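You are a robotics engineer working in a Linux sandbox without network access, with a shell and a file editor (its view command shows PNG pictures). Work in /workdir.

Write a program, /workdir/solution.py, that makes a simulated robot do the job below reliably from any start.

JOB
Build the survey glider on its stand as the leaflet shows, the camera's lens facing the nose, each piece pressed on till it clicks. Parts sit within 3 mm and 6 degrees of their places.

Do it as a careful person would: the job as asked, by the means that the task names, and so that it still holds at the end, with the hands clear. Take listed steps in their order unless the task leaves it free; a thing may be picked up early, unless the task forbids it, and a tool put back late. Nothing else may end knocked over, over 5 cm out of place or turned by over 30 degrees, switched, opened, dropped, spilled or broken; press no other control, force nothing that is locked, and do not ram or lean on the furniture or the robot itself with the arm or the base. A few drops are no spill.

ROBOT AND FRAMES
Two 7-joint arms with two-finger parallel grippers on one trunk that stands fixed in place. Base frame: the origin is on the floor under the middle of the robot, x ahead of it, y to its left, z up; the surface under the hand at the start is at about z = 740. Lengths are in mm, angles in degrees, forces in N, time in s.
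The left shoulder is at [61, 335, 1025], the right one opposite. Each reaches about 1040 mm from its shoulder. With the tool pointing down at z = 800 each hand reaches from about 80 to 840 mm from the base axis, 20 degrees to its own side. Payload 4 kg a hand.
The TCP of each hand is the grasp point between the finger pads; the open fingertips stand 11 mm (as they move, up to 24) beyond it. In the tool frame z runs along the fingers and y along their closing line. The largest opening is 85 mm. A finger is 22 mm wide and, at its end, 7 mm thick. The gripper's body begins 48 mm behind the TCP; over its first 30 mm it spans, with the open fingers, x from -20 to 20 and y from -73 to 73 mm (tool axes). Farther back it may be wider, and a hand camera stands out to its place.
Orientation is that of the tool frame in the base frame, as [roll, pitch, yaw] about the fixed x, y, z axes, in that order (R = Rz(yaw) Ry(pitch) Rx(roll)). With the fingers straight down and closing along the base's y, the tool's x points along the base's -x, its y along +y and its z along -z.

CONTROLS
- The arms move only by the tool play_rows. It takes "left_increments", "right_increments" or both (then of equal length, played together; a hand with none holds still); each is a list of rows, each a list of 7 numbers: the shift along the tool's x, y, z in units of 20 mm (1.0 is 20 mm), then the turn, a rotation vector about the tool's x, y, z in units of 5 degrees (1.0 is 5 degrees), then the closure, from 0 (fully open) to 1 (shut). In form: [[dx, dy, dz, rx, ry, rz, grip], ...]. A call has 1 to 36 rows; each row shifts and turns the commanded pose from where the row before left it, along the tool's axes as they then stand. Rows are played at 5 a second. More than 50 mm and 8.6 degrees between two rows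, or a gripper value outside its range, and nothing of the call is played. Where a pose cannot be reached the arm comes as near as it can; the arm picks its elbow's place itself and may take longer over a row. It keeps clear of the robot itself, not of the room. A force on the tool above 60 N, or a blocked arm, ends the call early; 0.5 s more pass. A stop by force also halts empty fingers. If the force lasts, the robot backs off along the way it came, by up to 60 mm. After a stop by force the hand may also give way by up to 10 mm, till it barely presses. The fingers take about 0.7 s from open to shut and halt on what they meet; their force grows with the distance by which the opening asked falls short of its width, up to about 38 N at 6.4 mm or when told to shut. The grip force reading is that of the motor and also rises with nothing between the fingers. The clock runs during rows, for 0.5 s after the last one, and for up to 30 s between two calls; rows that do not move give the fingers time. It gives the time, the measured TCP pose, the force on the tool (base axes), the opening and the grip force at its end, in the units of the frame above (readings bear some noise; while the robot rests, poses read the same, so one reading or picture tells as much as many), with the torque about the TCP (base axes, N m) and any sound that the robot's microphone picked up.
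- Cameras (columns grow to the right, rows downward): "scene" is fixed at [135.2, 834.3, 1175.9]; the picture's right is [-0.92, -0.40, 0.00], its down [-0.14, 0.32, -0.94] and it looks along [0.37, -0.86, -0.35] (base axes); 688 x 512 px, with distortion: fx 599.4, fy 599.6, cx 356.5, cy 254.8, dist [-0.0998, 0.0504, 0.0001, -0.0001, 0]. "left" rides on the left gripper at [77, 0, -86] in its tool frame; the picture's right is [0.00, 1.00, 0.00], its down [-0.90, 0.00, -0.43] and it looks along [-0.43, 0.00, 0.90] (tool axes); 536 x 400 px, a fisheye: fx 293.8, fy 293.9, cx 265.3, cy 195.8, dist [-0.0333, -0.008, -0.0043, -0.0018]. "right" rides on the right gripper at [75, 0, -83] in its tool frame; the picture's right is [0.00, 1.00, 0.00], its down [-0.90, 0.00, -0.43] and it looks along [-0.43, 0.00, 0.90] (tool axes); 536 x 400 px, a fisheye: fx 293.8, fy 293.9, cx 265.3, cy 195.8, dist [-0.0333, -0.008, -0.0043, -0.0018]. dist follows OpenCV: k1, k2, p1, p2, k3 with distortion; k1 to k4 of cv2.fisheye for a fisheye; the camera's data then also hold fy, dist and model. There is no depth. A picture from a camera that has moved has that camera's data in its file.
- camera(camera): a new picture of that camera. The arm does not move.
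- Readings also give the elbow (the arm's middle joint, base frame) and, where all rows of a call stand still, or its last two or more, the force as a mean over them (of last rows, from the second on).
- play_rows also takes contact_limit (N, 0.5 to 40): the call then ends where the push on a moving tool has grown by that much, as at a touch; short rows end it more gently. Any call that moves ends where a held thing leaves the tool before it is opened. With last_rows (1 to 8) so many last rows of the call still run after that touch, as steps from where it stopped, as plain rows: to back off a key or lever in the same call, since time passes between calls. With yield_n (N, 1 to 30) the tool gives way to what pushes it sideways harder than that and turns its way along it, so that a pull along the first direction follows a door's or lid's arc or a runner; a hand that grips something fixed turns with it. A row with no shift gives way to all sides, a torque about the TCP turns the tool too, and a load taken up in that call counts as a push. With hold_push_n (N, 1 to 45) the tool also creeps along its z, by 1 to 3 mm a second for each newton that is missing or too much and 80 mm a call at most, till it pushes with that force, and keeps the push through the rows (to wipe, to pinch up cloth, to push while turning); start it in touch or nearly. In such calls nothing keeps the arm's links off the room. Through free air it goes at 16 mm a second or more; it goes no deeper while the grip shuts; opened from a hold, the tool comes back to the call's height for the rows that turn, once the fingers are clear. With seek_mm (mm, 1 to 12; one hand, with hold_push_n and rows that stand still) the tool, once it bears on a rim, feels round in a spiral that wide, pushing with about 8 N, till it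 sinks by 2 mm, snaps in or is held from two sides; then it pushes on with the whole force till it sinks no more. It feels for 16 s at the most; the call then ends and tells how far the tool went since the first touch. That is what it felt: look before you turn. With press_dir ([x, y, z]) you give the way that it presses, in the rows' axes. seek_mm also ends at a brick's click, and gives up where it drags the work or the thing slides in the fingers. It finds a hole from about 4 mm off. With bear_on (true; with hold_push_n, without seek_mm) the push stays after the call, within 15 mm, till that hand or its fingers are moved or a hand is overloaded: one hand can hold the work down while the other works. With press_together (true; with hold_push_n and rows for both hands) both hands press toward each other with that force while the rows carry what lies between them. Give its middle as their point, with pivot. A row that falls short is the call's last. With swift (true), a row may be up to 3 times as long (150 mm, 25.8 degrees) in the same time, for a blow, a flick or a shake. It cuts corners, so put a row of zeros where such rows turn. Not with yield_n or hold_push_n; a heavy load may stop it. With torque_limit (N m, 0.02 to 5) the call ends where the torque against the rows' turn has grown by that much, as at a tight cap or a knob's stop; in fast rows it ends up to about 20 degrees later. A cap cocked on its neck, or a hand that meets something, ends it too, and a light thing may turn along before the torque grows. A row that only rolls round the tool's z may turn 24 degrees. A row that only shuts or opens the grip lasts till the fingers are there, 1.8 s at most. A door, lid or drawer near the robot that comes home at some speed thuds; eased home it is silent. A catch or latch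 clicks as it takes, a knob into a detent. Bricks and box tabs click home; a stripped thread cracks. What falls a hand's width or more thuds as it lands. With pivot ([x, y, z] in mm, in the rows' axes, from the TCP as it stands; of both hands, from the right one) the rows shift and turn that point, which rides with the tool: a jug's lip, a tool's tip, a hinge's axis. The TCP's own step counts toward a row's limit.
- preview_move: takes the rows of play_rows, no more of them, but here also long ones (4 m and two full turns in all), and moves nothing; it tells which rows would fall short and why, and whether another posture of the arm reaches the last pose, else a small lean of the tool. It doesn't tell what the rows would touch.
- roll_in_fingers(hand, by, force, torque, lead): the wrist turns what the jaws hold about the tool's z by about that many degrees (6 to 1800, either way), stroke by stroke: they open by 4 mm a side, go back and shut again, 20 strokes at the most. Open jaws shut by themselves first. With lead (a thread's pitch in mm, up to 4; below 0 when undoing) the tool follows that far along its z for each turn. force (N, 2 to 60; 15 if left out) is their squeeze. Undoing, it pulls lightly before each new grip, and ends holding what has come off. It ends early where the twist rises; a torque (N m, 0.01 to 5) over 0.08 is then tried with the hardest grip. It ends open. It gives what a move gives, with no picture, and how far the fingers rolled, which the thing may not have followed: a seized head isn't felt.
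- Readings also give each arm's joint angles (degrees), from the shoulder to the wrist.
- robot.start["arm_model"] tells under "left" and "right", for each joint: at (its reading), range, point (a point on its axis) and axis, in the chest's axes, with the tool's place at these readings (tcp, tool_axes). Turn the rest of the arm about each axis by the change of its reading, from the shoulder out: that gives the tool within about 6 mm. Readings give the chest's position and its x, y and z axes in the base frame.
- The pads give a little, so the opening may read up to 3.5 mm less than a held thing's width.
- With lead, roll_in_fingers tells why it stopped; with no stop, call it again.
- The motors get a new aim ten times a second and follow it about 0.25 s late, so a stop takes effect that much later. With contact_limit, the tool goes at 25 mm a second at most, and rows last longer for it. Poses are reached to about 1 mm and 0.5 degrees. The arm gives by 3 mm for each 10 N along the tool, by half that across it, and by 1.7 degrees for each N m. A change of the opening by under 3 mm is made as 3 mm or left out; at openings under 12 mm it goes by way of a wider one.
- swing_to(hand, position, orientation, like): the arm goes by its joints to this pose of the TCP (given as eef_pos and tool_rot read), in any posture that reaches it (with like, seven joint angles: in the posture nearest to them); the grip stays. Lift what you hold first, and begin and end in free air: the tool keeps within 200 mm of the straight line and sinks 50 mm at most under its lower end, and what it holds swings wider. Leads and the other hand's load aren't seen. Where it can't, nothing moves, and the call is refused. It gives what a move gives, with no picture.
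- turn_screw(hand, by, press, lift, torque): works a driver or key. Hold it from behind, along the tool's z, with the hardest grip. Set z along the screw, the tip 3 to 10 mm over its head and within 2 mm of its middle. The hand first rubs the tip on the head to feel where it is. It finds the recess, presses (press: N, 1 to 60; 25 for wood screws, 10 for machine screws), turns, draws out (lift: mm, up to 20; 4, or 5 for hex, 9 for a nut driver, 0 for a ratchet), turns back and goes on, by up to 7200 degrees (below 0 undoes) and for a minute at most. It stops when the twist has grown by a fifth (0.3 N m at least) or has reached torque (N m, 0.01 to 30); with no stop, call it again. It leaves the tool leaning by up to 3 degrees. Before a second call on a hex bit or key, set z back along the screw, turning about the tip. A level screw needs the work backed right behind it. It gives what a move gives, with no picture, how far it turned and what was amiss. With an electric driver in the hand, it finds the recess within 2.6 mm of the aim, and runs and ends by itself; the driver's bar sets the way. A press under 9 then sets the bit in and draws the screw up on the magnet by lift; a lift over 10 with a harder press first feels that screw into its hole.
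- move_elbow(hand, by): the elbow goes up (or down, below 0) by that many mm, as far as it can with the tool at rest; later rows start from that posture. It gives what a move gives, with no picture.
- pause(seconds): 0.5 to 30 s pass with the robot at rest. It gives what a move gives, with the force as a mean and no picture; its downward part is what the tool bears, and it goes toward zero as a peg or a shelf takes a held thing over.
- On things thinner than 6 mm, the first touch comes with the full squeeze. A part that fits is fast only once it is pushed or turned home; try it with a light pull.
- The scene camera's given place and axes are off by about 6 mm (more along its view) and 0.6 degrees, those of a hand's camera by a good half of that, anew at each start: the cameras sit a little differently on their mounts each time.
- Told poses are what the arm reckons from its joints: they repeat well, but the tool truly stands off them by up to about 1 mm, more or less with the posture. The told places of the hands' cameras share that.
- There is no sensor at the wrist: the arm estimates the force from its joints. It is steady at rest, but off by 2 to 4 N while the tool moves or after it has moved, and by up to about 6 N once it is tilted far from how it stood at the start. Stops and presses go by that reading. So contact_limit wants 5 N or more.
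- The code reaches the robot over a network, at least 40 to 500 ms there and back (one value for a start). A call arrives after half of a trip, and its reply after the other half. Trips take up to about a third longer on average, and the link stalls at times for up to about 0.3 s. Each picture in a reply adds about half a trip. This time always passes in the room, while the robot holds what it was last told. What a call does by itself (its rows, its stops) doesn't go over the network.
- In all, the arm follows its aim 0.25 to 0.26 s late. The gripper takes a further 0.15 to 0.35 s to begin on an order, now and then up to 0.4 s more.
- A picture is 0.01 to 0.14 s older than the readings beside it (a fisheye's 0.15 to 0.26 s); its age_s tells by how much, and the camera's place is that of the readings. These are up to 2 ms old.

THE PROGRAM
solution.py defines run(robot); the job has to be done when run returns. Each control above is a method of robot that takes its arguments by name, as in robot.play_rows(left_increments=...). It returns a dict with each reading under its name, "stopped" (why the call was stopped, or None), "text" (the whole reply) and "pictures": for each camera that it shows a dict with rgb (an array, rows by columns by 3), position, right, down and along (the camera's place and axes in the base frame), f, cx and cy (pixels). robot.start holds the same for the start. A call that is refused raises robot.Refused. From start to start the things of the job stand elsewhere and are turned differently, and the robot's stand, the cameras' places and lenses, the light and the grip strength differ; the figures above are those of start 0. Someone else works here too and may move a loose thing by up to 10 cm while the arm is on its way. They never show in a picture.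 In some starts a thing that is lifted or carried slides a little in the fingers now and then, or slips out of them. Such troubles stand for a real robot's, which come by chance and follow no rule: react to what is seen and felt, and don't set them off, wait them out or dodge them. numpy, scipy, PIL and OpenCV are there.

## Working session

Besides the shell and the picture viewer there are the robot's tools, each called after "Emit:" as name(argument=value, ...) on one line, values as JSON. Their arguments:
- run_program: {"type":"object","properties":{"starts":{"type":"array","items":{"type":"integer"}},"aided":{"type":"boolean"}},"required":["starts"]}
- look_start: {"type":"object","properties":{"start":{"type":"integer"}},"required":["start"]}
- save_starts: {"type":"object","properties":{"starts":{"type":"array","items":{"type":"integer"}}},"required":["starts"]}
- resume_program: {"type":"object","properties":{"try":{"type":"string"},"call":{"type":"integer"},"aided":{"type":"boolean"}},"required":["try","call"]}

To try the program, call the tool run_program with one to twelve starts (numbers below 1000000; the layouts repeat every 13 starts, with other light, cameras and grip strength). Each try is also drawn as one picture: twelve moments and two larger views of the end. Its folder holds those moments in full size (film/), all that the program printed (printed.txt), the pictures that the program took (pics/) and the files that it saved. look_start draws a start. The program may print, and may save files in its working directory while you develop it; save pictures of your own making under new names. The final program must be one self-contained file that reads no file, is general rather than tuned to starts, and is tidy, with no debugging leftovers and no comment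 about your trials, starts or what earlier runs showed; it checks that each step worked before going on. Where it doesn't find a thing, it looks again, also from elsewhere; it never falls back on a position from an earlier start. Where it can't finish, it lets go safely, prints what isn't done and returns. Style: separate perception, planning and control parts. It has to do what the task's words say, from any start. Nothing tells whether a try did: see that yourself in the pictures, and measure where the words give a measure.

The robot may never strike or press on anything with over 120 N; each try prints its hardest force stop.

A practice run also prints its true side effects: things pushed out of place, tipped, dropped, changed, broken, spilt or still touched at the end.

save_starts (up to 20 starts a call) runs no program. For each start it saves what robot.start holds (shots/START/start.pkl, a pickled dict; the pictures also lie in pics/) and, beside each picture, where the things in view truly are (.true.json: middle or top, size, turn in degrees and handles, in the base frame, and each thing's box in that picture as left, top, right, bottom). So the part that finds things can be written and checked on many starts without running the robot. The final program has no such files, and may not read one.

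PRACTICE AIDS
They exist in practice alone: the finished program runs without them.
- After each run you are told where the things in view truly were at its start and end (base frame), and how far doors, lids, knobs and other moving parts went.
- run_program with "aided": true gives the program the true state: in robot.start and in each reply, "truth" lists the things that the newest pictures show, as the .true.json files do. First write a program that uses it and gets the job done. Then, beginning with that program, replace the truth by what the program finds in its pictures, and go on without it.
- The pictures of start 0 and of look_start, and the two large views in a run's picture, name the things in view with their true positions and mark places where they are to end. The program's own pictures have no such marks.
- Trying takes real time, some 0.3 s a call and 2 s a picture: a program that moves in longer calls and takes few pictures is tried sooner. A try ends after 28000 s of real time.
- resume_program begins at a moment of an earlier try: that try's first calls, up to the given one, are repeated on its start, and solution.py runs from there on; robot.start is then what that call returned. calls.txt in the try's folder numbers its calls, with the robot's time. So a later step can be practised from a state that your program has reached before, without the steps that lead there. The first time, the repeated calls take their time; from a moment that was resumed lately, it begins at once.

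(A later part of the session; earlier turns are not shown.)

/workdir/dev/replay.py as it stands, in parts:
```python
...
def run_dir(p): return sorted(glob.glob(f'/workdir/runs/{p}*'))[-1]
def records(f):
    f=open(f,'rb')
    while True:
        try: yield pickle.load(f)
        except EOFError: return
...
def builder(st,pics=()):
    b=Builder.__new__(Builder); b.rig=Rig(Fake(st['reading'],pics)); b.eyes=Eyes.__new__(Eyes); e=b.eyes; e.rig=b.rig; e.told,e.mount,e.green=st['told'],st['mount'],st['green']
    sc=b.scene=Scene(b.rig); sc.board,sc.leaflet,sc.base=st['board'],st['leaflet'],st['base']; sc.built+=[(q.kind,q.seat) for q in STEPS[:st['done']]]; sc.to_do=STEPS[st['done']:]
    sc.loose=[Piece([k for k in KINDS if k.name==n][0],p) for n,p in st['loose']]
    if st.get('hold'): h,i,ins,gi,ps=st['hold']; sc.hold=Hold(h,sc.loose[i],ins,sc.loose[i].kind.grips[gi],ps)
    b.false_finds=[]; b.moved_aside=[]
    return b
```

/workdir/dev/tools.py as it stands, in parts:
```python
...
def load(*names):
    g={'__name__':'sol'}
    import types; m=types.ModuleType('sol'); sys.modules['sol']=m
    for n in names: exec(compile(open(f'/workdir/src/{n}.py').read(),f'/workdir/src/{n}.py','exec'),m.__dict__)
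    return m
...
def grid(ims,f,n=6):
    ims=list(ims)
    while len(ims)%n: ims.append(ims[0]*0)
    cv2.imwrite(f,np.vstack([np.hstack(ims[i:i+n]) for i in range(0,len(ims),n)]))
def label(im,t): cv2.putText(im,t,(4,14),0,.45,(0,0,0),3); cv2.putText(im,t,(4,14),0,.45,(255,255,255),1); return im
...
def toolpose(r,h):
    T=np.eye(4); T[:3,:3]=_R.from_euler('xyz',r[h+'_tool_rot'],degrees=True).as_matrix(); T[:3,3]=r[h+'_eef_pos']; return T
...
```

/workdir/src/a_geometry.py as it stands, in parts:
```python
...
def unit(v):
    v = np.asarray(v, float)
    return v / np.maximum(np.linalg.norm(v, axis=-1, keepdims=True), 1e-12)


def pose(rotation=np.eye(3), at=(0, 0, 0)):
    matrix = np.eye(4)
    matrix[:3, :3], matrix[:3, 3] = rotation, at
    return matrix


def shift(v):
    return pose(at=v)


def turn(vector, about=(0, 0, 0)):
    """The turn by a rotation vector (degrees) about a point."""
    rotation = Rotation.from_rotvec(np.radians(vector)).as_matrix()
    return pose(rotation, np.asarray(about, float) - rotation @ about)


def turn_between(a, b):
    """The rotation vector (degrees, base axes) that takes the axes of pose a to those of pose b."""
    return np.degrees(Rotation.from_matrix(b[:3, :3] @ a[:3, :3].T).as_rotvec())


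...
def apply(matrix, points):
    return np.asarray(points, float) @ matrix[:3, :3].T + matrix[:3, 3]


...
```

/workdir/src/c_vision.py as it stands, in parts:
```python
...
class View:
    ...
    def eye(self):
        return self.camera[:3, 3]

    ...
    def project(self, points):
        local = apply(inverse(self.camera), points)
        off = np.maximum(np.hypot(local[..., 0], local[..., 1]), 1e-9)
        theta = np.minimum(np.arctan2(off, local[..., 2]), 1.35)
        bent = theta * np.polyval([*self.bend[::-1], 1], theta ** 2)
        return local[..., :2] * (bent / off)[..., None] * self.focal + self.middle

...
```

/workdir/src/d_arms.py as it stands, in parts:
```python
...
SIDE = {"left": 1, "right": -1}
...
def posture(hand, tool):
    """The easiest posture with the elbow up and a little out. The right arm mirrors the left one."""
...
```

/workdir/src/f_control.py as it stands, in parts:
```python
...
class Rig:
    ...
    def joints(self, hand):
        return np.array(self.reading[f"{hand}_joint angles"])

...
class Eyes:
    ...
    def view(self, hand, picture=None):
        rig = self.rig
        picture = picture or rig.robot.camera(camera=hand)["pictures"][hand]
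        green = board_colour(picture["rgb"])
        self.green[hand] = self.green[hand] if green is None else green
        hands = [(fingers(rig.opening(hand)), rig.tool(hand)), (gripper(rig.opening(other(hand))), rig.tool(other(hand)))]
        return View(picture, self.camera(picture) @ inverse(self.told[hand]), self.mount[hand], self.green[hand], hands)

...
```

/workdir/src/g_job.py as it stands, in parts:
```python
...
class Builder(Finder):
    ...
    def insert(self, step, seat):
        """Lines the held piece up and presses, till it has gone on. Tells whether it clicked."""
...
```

```bash
cd /workdir; ls -la --time-style=full-iso runs/014_start*/{log.txt,film.png,state_00.pkl} | cut -c25-; grep -E "PRESS|seated|EXC|note|elbow|move " runs/014_start3/log.txt | head -24 | cut -c1-200;  sed -n '/== green/,$p' runs/014_start3/log.txt | cut -c1-200 | head -64
```

```text
 1470151 1970-01-01 00:00:00.000000000 +0000 runs/014_start3/film.png
   27553 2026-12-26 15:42:09.977433653 +0000 runs/014_start3/log.txt
    6207 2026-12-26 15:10:06.506804706 +0000 runs/014_start3/state_00.pkl
 1512030 1970-01-01 00:00:00.000000000 +0000 runs/014_start4/film.png
    8526 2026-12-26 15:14:59.133364867 +0000 runs/014_start4/log.txt
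    6213 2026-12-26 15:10:08.960494941 +0000 runs/014_start4/state_00.pkl
   2.6    move right [495.1, -353.4, 1070.0] off [0.3 0. ] dj 316 [40.0, 27.0, 69.0, 83.0, -25.0, 87.0, -152.0]  []
  92.5    PRESS 35.0 3 moved [ -1.2   0.8 -21.7] F [-0.5, 0.9, 2.3] w 18.4 ['the left tool went since the first touch: [-0.9, 1.0, -15.6]', 'heard: snap'] it sank and bears again, or is held from two 
  96.7   seated#10 0.85 0.83 [0.5, 0.5, -0.6] [1.6, -0.0, -0.0]
 154.0    PRESS 35.0 3 moved [ -0.5   0.7 -30.2] F [2.0, 0.9, 2.5] w 11.6 ['the left tool went since the first touch: [-0.6, 0.5, -16.7]', 'heard: snap'] it sank and bears again, or is held from two s
 158.3   seated#24 0.88 0.85 [0.7, 0.5, -1.9] [0.0, -0.4, 0.0]
 204.1    elbow {'hand': 'right', 'by': 137.71063416227116} [-50.4, 46.9, -38.2, 103.7, -19.3, 53.4, 121.9] 
 225.4    PRESS 35.0 3 moved [  0.5   0.3 -29.8] F [0.6, 0.4, 1.1] w 11.6 ['the left tool went since the first touch: [-0.4, 0.8, -17.0]', 'heard: snap'] it sank and bears again, or is held from two s
 229.9   seated#40 0.89 0.85 [-0.2, 0.1, -1.0] [-0.0, 0.5, 0.1]
 294.0    PRESS 35.0 3 moved [  1.2   1.3 -27.5] F [0.4, 0.0, 2.3] w 11.6 ['the left tool went since the first touch: [0.0, 0.6, -13.1]', 'heard: snap'] it sank and bears again, or is held from two si
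 298.4   seated#56 0.84 0.84 [-0.1, 0.0, -0.8] [-0.3, 0.1, 0.0]
 323.5    move right [337.9, -84.5, 775.6] off [1.8 0.3] dj 13 [23.0, 37.0, -28.0, 122.0, 42.0, 28.0, 97.0] stopped in row 6 (right hand): the force on the tool changed by as much as was asked []
 382.6    PRESS 35.0 3 moved [ -0.7   0.9 -28.2] F [1.2, -0.8, -4.0] w 11.6 ['the left tool went since the first touch: [-0.5, 0.7, -15.2]', 'heard: snap'] it sank and bears again, or is held from two
 387.9    move left [537.1, -12.3, 895.1] off [2.5 0. ] dj 20 [14.0, 56.0, -53.0, 63.0, 42.0, 80.0, 120.0]  []
 387.9   seated#76 0.9 0.81 [0.4, -0.2, -1.0] [0.1, -0.1, 0.2]
 459.6    PRESS 35.0 3 moved [  0.7  -1.2 -29.1] F [1.3, -0.2, 0.9] w 11.6 ['the left tool went since the first touch: [0.0, -0.7, -17.4]', 'heard: snap'] it sank and bears again, or is held from two 
 463.9   seated#92 0.59 0.85 [-0.8, 0.5, 1.3] [0.2, 0.7, -0.1]
 494.4    move left [399.0, -148.4, 898.0] off [2.5 0.2] dj 36 [22.0, 38.0, -32.0, 99.0, -7.0, 24.0, -38.0]  []
 538.9    PRESS 35.0 3 moved [  1.2   0.2 -28.6] F [1.2, -1.0, 0.5] w 11.6 ['the left tool went since the first touch: [-0.4, 1.3, -16.5]', 'heard: snap'] it sank and bears again, or is held from two 
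 543.3   seated#106 0.61 0.83 [-0.5, 0.0, 0.9] [-0.3, 0.3, -0.0]
 569.8    move left [460.7, 241.7, 776.3] off [1.2 0.2] dj 6 [-16.0, 47.0, -43.0, 112.0, 48.0, 42.0, 78.0] stopped in row 6 (left hand): the force on the tool changed by as much as was asked []
 586.2    note left [543.8, 159.2, 848.6] F [1.1, -0.2, 0.9] w 0.0 ['heard: thud'] stopped in row 4 (left hand): the held thing left the tool; the commanded pose is now the measured one
 586.2   EXC move Slip('the piece has slipped out of the fingers')
 639.7    PRESS 35.0 3 moved [  0.4   1.3 -45.6] F [0.3, 2.1, 1.0] w 38.4 ['the left tool went since the first touch: [-0.2, 0.7, -1.2]', 'heard: snap'] it sank and bears again, or is held from two si
 644.1   seated#124 0.81 0.75 [-0.3, 0.0, -1.0] [-0.4, -0.6, -0.4]
 543.3 == green-tipped wing cpu 67
 543.3    state 7 call 281
 543.3  take left camera pod [472.5, 176.5, 749.1] (0, 0, 5)Y lean0 c0.1 open42 ASIDE
 554.0    swing right True
 556.4   track#107 camera pod 0.94/0.94 d[-0.5, 0.3, -1.2] a0 | green-tipped wing 0.87/0.87 d[0.7, -0.0, -2.0] a1
 558.9   track#109 camera pod 0.95/0.95 d[-0.0, 0.1, 0.0] a1 | green-tipped wing 0.84/0.81 d[-0.3, 0.4, 0.5] a1
 564.0   closed left 26.0 for 25.8
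 565.8   held#110 l [0.82] n1 [-0.9, -0.0, 0.4] [0.3, -0.1, 0.4] 
 565.8  put_down
 569.8    move left [460.7, 241.7, 776.3] off [1.2 0.2] dj 6 [-16.0, 47.0, -43.0, 112.0, 48.0, 42.0, 78.0] stopped in row 6 (left hand): the force on the tool changed by as much as was asked []
 573.3  take left green-tipped wing [544.9, 153.5, 746.1] (0, -6, 4)X lean0 c0.1 open55 
 576.1   track#111 green-tipped wing 0.88/0.88 d[-0.8, -0.2, 0.6] a1 | fin 0.94/0.94 d[-0.8, 0.6, -1.2] a5 | camera pod 0.94/0.94 d[-1.5, 1.1, -1.3] a1
 578.1   track#113 green-tipped wing 0.85/0.82 d[-0.1, 0.2, -0.6] a0 | fin 0.85/1.00 d[-0.3, 0.7, -0.6] a1 | camera pod 0.94/1.00 d[-0.1, 0.2, -0.2] a0
 582.7   closed left 38.4 for 38.6
 584.4   held#114 l [0.81] n1 [-1.7, 0.2, 0.0] [-0.2, -0.0, 0.2] 
 584.4  seat left [426.2, -11.6, 817.7]
 586.2    note left [543.8, 159.2, 848.6] F [1.1, -0.2, 0.9] w 0.0 ['heard: thud'] stopped in row 4 (left hand): the held thing left the tool; the commanded pose is now the measured one
 586.2   EXC move Slip('the piece has slipped out of the fingers')
 588.9  search ['green-tipped wing']
 594.1   found green-tipped wing [543.5, 154.4, 745.6] [-0.02 -0.01  1.  ]
 594.1  take left green-tipped wing [543.5, 154.4, 745.6] (0, -6, 4)X lean0 c0.2 open55 
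 598.8   track#115 green-tipped wing 0.89/0.89 d[-0.3, -1.0, 1.0] a1 | fin 0.96/0.96 d[-0.2, 0.7, -0.8] a1 | camera pod 0.95/0.95 d[0.3, -0.7, 0.4] a0
 600.8   track#117 green-tipped wing 0.85/0.82 d[-0.0, 0.4, -0.5] a0 | fin 0.86/1.00 d[-0.1, 0.3, -0.3] a1 | camera pod 0.95/1.00 d[0.0, -0.1, 0.1] a0
 606.3   closed left 38.4 for 38.6
 608.0   held#118 l [0.83] n1 [-1.7, 0.3, 0.8] [0.4, -0.2, 0.7] 
 608.0  seat left [426.2, -11.6, 817.7]
 621.2   held#120 lr [0.79, 0.7] n11 [-0.1, -0.0, 0.3] [0.2, 0.1, -0.1]  G0.80 d[0.2, -0.3, 0.2] @[30.7, 1.8, 77.0] tilt0.5 yaw0.1
 624.1   held#122 lr [0.77, 0.72] n11 [0.0, 0.0, -0.2] [0.3, 0.1, -0.1]  G0.81 d[-0.2, 0.1, -0.5] @[30.7, 1.2, 69.1] tilt0.6 yaw0.2
 639.7    PRESS 35.0 3 moved [  0.4   1.3 -45.6] F [0.3, 2.1, 1.0] w 38.4 ['the left tool went since the first touch: [-0.2, 0.7, -1.2]', 'heard: snap'] it sank and bears again, or is held from two si
 644.1   seated#124 0.81 0.75 [-0.3, 0.0, -1.0] [-0.4, -0.6, -0.4]
 644.1 == red-tipped wing cpu 75
 644.1    state 8 call 334
 644.1  take right red-tipped wing [550.0, -117.0, 748.3] (0, 6, 4)X lean0 c1.2 open55 
 648.6    move left [480.0, 370.0, 1060.0] off [2.3 0.4] dj 15 [-36.0, 20.0, -43.0, 85.0, 14.0, 80.0, 82.0]  []
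 652.4   track#125 red-tipped wing 0.80/0.80 d[-1.0, -5.9, -2.7] a2 | tailplane 0.56/0.56 d[6.6, 0.0, 0.2] a9
 654.5   track#127 red-tipped wing 0.68/0.63 d[0.8, 4.3, 2.3] a1 | tailplane 0.58/1.00 d[6.6, 1.8, 1.4] a9
 656.5   track#129 red-tipped wing 0.64/0.64 d[0.1, -0.1, 0.1] a0 | tailplane 1.00/1.00 d[0.1, 0.0, -0.0] a0
 661.4   closed right 38.4 for 38.6
 663.1   held#130 r [0.66] n1 [-0.6, 0.1, -0.4] [0.0, 0.4, -0.3] 
 663.1  seat right [426.0, -11.8, 817.3]
 671.4    move left [306.8, 58.8, 943.6] off [0.9 0.2] dj 83 [-43.0, -38.0, -100.0, 132.0, 13.0, 19.0, 102.0]  []
 673.9    move left [306.8, -11.2, 943.6] off [1.1 0.1] dj 115 [-54.0, -35.0, -119.0, 121.0, 29.0, 29.0, 82.0]  []
 673.9   held#132 rl [0.64, 0.94] n11 [0.4, 0.4, -0.8] [-0.7, -0.3, 0.4]  G0.74 d[1.6, 3.4, 1.6] @[30.8, 2.6, 66.9] tilt0.9 yaw-0.6
 676.9   held#134 rl [0.64, 0.95] n11 [-0.1, -0.1, 0.1] [-0.2, -0.1, 0.0]  G0.73 d[0.2, -0.2, -0.2] @[29.8, -0.0, 58.6] tilt0.3 yaw-0.1
 683.3    PRESS 35.0 3 moved [ -0.1  -0.5 -25.5] F [0.9, -0.5, 2.2] w 38.4 ['the right tool went since the first touch: [-0.9, -0.3, -17.5]'] it sank and bears again, or is held from two sides
 684.2   held#136 rl [0.59, 0.91] n11 [-0.6, -0.0, 0.1] [0.4, 0.4, -0.0]  G0.70 d[0.0, -0.1, -0.0] @[29.6, -0.1, 29.2] tilt0.7 yaw-0.1
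 689.4    PRESS None None moved [-0.1  0.8 -2.7] F [-0.1, -1.2, 2.6] w 38.0 [] the force on the tool changed by as much as was asked
 689.4    move right [427.5, -14.2, 824.7] off [26.5  0.1] dj 15 [26.0, 39.0, -23.0, 94.0, 18.0, 52.0, 34.0] stopped in row 14 (right hand): the force on the tool changed by as much as was asked []
 692.8   seated#138 0.85 0.74 [-0.3, -1.2, 10.5] [8.4, -0.3, -0.0]
 698.4   closed right 38.4 for 38.6
 702.2    PRESS None None moved [-0.1  1.1 -5. ] F [-0.4, 0.1, 2.8] w 38.0 [] the force on the tool changed by as much as was asked
 702.2    move right [427.7, -13.8, 825.8] off [25.6  0.1] dj 15 [26.0, 38.0, -23.0, 94.0, 18.0, 51.0, 34.0] stopped in row 16 (right hand): the force on the tool changed by as much as was asked []
 705.5   seated#140 0.85 0.75 [-0.3, -1.0, 10.2] [7.9, -0.2, 0.3]
 711.1   closed right 38.4 for 38.6
 714.7    PRESS None None moved [-0.1  0.4 -3.4] F [-0.9, -0.4, 2.0] w 38.0 [] the force on the tool changed by as much as was asked
 714.7    move right [428.2, -14.3, 824.7] off [26.8  0.1] dj 15 [26.0, 39.0, -23.0, 94.0, 18.0, 52.0, 34.0] stopped in row 15 (right hand): the force on the tool changed by as much as was asked []
 718.2   seated#142 0.84 0.74 [-0.3, -1.2, 10.3] [8.1, -0.2, -0.1]
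 724.0   closed right 38.4 for 38.6
 727.7    PRESS None None moved [ 0.   0.8 -4.4] F [-1.0, -0.8, 1.8] w 38.0 [] the force on the tool changed by as much as was asked
 727.7    move right [428.1, -13.7, 825.7] off [25.9  0.2] dj 15 [27.0, 38.0, -23.0, 94.0, 19.0, 52.0, 33.0] stopped in row 15 (right hand): the force on the tool changed by as much as was asked []
 731.5   seated#144 0.84 0.74 [-0.4, -1.1, 10.2] [8.0, -0.2, -0.0]
 734.1    move left [306.9, 58.2, 942.7] off [0.5 0.1] dj 87 [-47.0, -32.0, -108.0, 132.0, 35.0, 22.0, 79.0]  []
 743.9    swing right True
 753.8   seated#146 0.86 0.72 [-0.4, -0.9, 10.3] [8.0, -0.3, -0.0]
```

```bash
cd /workdir; sed -n '/== long pin in hole 4/,$p' runs/014_start4/log.txt | cut -c1-220 | head -22
```

```text
 172.9 == long pin in hole 4 cpu 33
 172.9    state 2 call 79
 172.9  take right long pin [437.7, -270.1, 757.6] (0, -4.5, 5)X lean0 c2.7 open28 
 183.7    move right [469.9, -285.9, 856.3] off [0.7 0.1] dj 180 [-25.0, 36.0, -43.0, 108.0, -151.0, -48.0, -139.0]  []
 183.7   track#25 long pin 0.96/0.96 d[-1.0, -1.4, -2.4] a2 | tailplane 0.72/0.72 d[0.7, 1.0, 0.3] a1 | long pin 0.88/0.88 d[2.6, 1.8, 3.1] a179
 185.9    move right [437.4, -278.2, 804.8] off [0.4 0.3] dj 181 [-21.0, 40.0, -39.0, 114.0, -146.0, -40.0, -146.0]  []
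 185.9   track#27 long pin 0.93/0.90 d[0.3, 0.3, 0.9] a1 | tailplane 0.73/0.77 d[0.9, 0.8, 0.6] a1 | long pin 0.90/0.93 d[0.6, 0.1, 1.2] a2
 189.0    move right [436.1, -276.6, 775.2] off [0.6 0.3] dj 183 [-18.0, 42.0, -35.0, 116.0, -143.0, -35.0, -149.0]  []
 191.0   closed right 11.5 for 11.8
 192.8    move right [435.9, -276.7, 805.0] off [0.2 0. ] dj 182 [-20.0, 39.0, -38.0, 115.0, -146.0, -40.0, -146.0]  []
 192.8   held#28 r [0.71] n1 [-0.3, -0.4, 0.3] [0.2, -0.1, -0.1]  flip-12
 192.8  hand_over [449.8, -222.0, 827.3] (0, 0, 24)Y lean0 c0.3
 196.5    move right [449.3, -232.6, 844.8] off [ 38.1 100.7] dj 185 [-30.0, 38.0, -37.0, 116.0, -176.0, -33.0, -175.0]  ['right hand out of reach, approached as far as the arm can: row 10 (row 10: joint 5, 7 at its end 
 196.5   EXC hand_over Mishap('the right hand did not get where it should')
 196.5  hand_over [449.8, -222.0, 827.3] (0, 0, 24)Y lean0 c0.2
 197.9    move right [449.3, -232.6, 844.8] off [ 39.  100.1] dj 184 [-31.0, 39.0, -37.0, 115.0, -176.0, -34.0, -175.0]  ['right hand out of reach, approached as far as the arm can: row 1 (row 1: joint 5, 7 at its end (1
 197.9   EXC hand_over Mishap('the right hand did not get where it should')
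 197.9  hand_over [449.8, -222.0, 827.3] (0, 0, 24)Y lean0 c0.2
 199.3    move right [449.3, -232.6, 844.8] off [ 39.1 100.2] dj 184 [-31.0, 38.0, -37.0, 115.0, -176.0, -34.0, -175.0]  ['right hand out of reach, approached as far as the arm can: row 1 (row 1: joint 5, 7 at its end (1
 199.3   EXC hand_over Mishap('the right hand did not get where it should')
 199.3  hand_over [449.8, -222.0, 827.3] (0, 0, 24)Y lean0 c0.2
 200.7    move right [449.3, -232.6, 844.8] off [39.6 99.5] dj 184 [-32.0, 39.0, -37.0, 115.0, -176.0, -34.0, -174.0]  ['right hand out of reach, approached as far as the arm can: row 1 (row 1: joint 5, 7 at its end (1 i
```

```bash
cd /workdir; cat > /tmp/r2.py <<'E'
import sys; sys.path.insert(0,'/workdir/dev')
from replay import *
d=run_dir('014_start3'); ims=[]
for name,n,a,k,st,pics in records(d+'/sights.pkl'):
    if n in (123,133,135,137):
        st=pickle.loads(st); b=builder(st,pics)
        for p in pics:
            h=list(p)[0]; v=b.eyes.view(h); c=v.project(apply(st['base'],(30,0,35))); s=2.4
            M=np.array([[s,0,200-s*c[0]],[0,s,200-s*c[1]]]); im=cv2.warpAffine(v.rgb,M,(400,400),flags=cv2.INTER_CUBIC); ims.append(label((255*np.clip(im/260,0,1)**.8).astype(np.uint8)[:,:,::-1].copy(),f'{n} {h}'))
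grid(ims,'/workdir/v/a.png',4)
E
OMP_NUM_THREADS=1 python3 /tmp/r2.py
```

```text
(no output)
```

View /workdir/v/a.png

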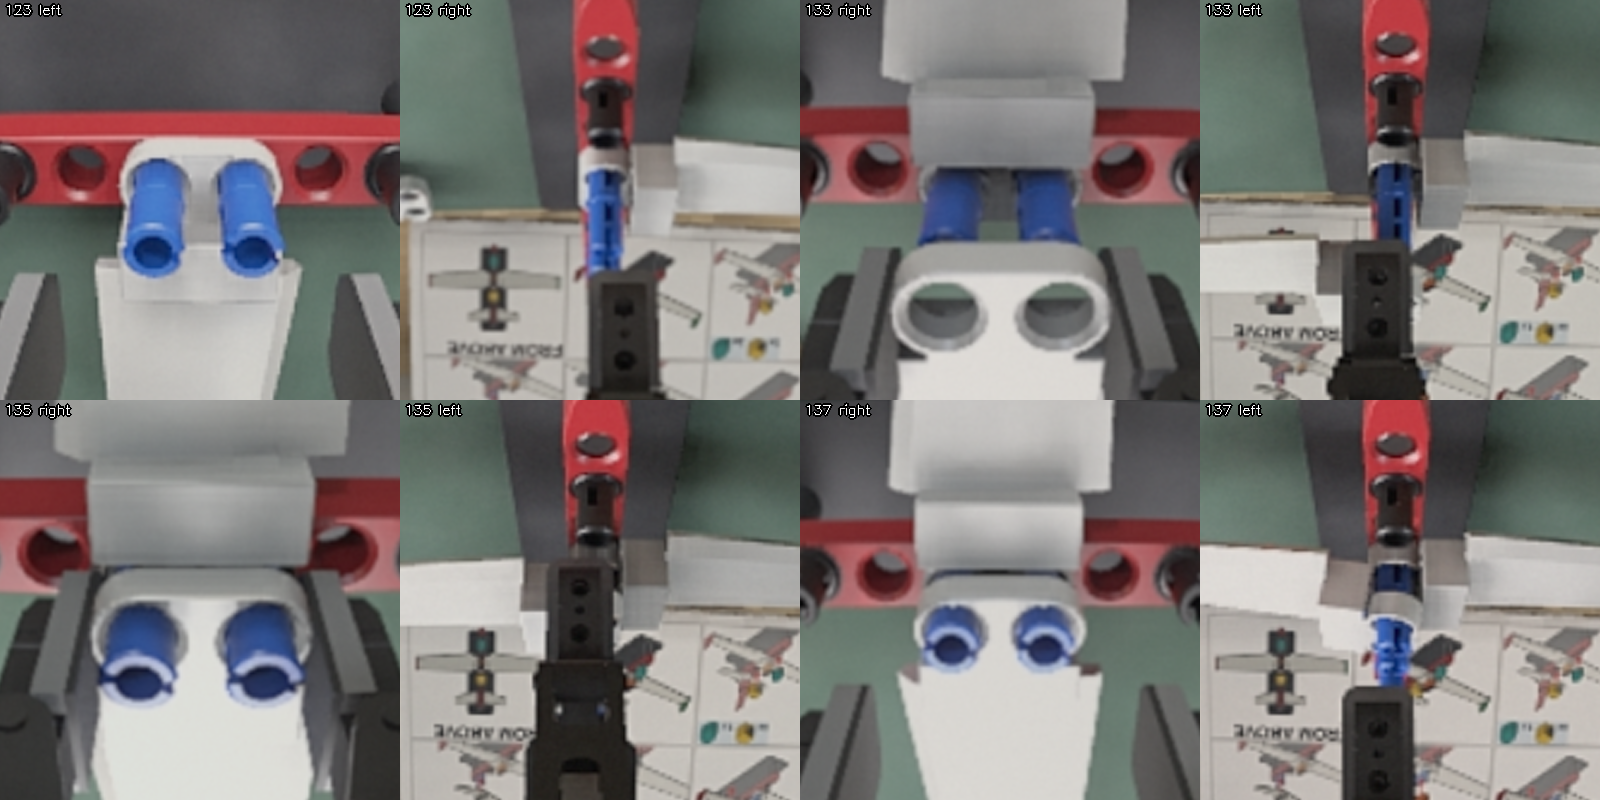

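```bash
cd /workdir; cat > /tmp/ik.py <<'E'
import sys; sys.path.insert(0,'/workdir/dev')
from replay import *
AM=pickle.load(open('/workdir/shots/3/start.pkl','rb'))['arm_model']
def fk(h,q):
    m=AM[h]; T=np.eye(4); P=[];A=[]
    for p,a,d in zip(m['point'],m['axis'],np.array(q)-m['at']):
        p=np.array(p)+[0,0,1025]; P.append(apply(T,p)); A.append(T[:3,:3]@a); T=T@turn(np.array(a)*d,p)
    E=T@pose(np.array(m['tool_axes']).T,np.array(m['tcp'])+[0,0,1025]); P=np.array(P);A=np.array(A)
    return E,np.vstack([np.cross(A,E[:3,3]-P).T*np.pi/180,A.T]),P
def swivel(h,P):
    s,e,w=P[1],P[3],P[5]; line=unit(w-s); up=unit(Z-line*line[2]); return SIDE[h]*np.degrees(np.arctan2((e-s)@np.cross(up,line),(e-s)@up))
def sim(h,q,rows,W=np.ones(7)):
    q=np.array(q,float); T=fk(h,q)[0]
    for r in rows:
        if not np.any(r[:6]): continue
        for _ in range(2):
            T=T@shift(np.array(r[:3])*10)@turn(np.array(r[3:6])*2.5)
            E,J,_=fk(h,q); q+=W*(np.linalg.pinv(J*W)@np.r_[T[:3,3]-E[:3,3],turn_between(E,T)])
    return q
if __name__=='__main__':
  for run in ('014_start4','014_start3'):
    C=list(records(run_dir(run)+'/calls.pkl')); n=0
    for (_,_,r0),(nm,k,r) in zip(C,C[1:]):
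        for h in SIDE:
            rows=k.get(h+'_increments')
            if rows and not r['stopped'] and len(rows)>9 and 'hold_push_n' not in k and r['t']>45 and n<22:
                q0,q1=np.array(r0[h+'_joint angles']),np.array(r[h+'_joint angles']); q=sim(h,q0,rows); n+=1
                print(round(r['t']),h[0],len(rows),'sw0 %4.0f act %4.0f pinv %4.0f'%(swivel(h,fk(h,q0)[2]),swivel(h,fk(h,q1)[2]),swivel(h,fk(h,q)[2])),q1.round().astype(int),(q-q1).round().astype(int),'m6',round(posture(h,toolpose(r,h)).joints[5]))
E
OMP_NUM_THREADS=1 python3 /tmp/ik.py
```

```text
66 l 14 sw0   26 act   17 pinv   16 [ 13  40 -25  91  20  54 -45] [ 0  0  1 -1 -1  0  1] m6 57
88 r 34 sw0   26 act   16 pinv   16 [  -8   59  -18   84  -58   65 -118] [ 0  0  0 -1  1  0 -1] m6 58
108 l 14 sw0   17 act   26 pinv   27 [-42  24 -56  84  20  82  77] [ 2  1  1 -2  1  1  0] m6 82
116 r 31 sw0   16 act   20 pinv   21 [ -7  36 -33 102  24  48  22] [ 0  1 -1 -1  1  1 -1] m6 50
131 r 22 sw0   18 act   19 pinv   19 [-36  43 -28 114 -36  44 -46] [0 0 0 0 0 0 0] m6 39
135 l 16 sw0   26 act   31 pinv   31 [  8  47 -43  99 -21  17 -14] [ 0  0  0 -2  2  2 -2] m6 25
151 l 15 sw0   33 act   22 pinv   21 [ 16  39 -33  90  25  58  34] [ 1  0  1 -2 -1  1  1] m6 60
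158 r 13 sw0   19 act   32 pinv   37 [  66   59  -38   90 -104 -103  -75] [-2  3 -5  0  3 -3 -1] m6 91
178 l 12 sw0   22 act   14 pinv   15 [-30  19 -34  85  11  80  85] [-1  0 -2  0  1  0 -1] m6 82
184 r 25 sw0   32 act   25 pinv   26 [ -25   36  -43  108 -151  -48 -139] [-1  0 -1  2  2  1 -2] m6 49
196 r 24 sw0   24 act   23 pinv   19 [ -30   38  -37  116 -176  -33 -175] [ -6   6   9  -2 -41 -11 -50] m6 33
198 r 15 sw0   23 act   23 pinv   20 [ -31   39  -37  115 -176  -34 -175] [ -5   5   9  -2 -41 -11 -51] m6 33
199 r 15 sw0   23 act   23 pinv   19 [ -31   38  -37  115 -176  -34 -175] [ -5   6   9  -2 -41 -11 -51] m6 33
201 r 15 sw0   23 act   23 pinv   19 [ -32   39  -37  115 -176  -34 -174] [ -4   5  10  -2 -40 -11 -51] m6 33
202 r 15 sw0   23 act   23 pinv   20 [ -32   39  -37  115 -176  -33 -174] [ -4   5  10  -2 -41 -11 -51] m6 33
204 r 15 sw0   23 act   24 pinv   20 [ -32   39  -38  115 -176  -34 -174] [ -4   5  10  -2 -40 -11 -51] m6 33
205 r 15 sw0   24 act   24 pinv   20 [ -33   39  -38  115 -176  -34 -174] [ -4   5  10  -2 -40 -11 -51] m6 33
206 r 15 sw0   24 act   24 pinv   20 [ -34   40  -38  115 -176  -34 -174] [ -3   4  10  -2 -40 -11 -51] m6 33
65 l 14 sw0   26 act   17 pinv   17 [ 16  36 -27  97  16  48 -49] [ 0  1  1 -2  0  1  1] m6 51
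83 r 26 sw0   24 act   21 pinv   21 [-31  41 -32 114 -54  52 -42] [ 0  0  0 -1  0  0 -1] m6 48
102 l 14 sw0   16 act   24 pinv   25 [-42  23 -54  84  19  82  77] [ 3  1  2 -2  0  1  0] m6 82
107 r 20 sw0   21 act   12 pinv   13 [-19  26 -25 118  18  41  14] [-2  1 -2 -1  1  1  0] m6 46
121 r 19 sw0   12 act   17 pinv   17 [-44  42 -24 119 -36  47 -37] [0 0 0 0 0 0 0] m6 42
125 l 17 sw0   24 act   31 pinv   30 [ 15  47 -43 101 -23   9 -18] [ 0  0  1 -3  2  3 -3] m6 27
142 l 26 sw0   34 act   42 pinv   42 [ 12  49 -58  86  41  70 103] [ 0  0  1 -1 -1  1  2] m6 63
163 l 14 sw0   41 act   19 pinv   19 [-36  21 -45  84  16  81  80] [-3 -2 -1  3 -1 -1  1] m6 82
167 r 13 sw0   18 act    9 pinv    9 [-32  22 -22 123  10  40 -13] [ 0  0  0 -2  0  1  0] m6 45
180 r 17 sw0    9 act   64 pinv   64 [-62  70 -72 106  26  48  79] [0 0 0 1 0 0 0] m6 47
184 l 17 sw0   19 act   28 pinv   28 [ 16  50 -37  89 -25  21 -14] [ 0  0  0 -3  2  2 -2] m6 27
204 l 26 sw0   26 act   39 pinv   39 [ 14  49 -52  81  37  72 110] [ 0  0  1 -1  0  0  1] m6 67
216 r 34 sw0   28 act   -3 pinv   -3 [  -8   50    5   99  -63   81 -102] [ 0  1  1 -1  0  1  0] m6 61
235 l 14 sw0   37 act   15 pinv   15 [-31  19 -36  84  12  80  84] [-3 -2 -2  3 -1 -1  0] m6 82
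244 r 36 sw0   -3 act   18 pinv   17 [  0  35 -29 101  18  48  86] [ 1  0  1  0 -1  0  1] m6 51
258 r 12 sw0   19 act   41 pinv   40 [-47  55 -52 110  -8  36 105] [ 0  0  1  0 -1  0  1] m6 40
262 l 16 sw0   15 act   27 pinv   26 [  7  46 -38  99 -34  20   0] [ 1  0  1 -2  0  3 -1] m6 27
278 l 15 sw0   29 act   17 pinv   17 [ 23  45 -22  73  15  64  44] [ 0  0  0 -2  0  1  0] m6 66
283 r 17 sw0   40 act    7 pinv    2 [ 50  19 -19 116  50  46  76] [11  0 13  1 -4 -4  2] m6 61
303 l 13 sw0   16 act    8 pinv    8 [-20  17 -20  85   6  79  90] [-1  0  0  0  0  0  0] m6 82
309 r 13 sw0    8 act    7 pinv    6 [ 33  26 -13 115  13  40  48] [1 0 1 0 0 0 0] m6 48
322 r 12 sw0    6 act   18 pinv   19 [ 21  35 -31 121  39  31 100] [ 0  0 -1  0  1  1 -1] m6 37
```

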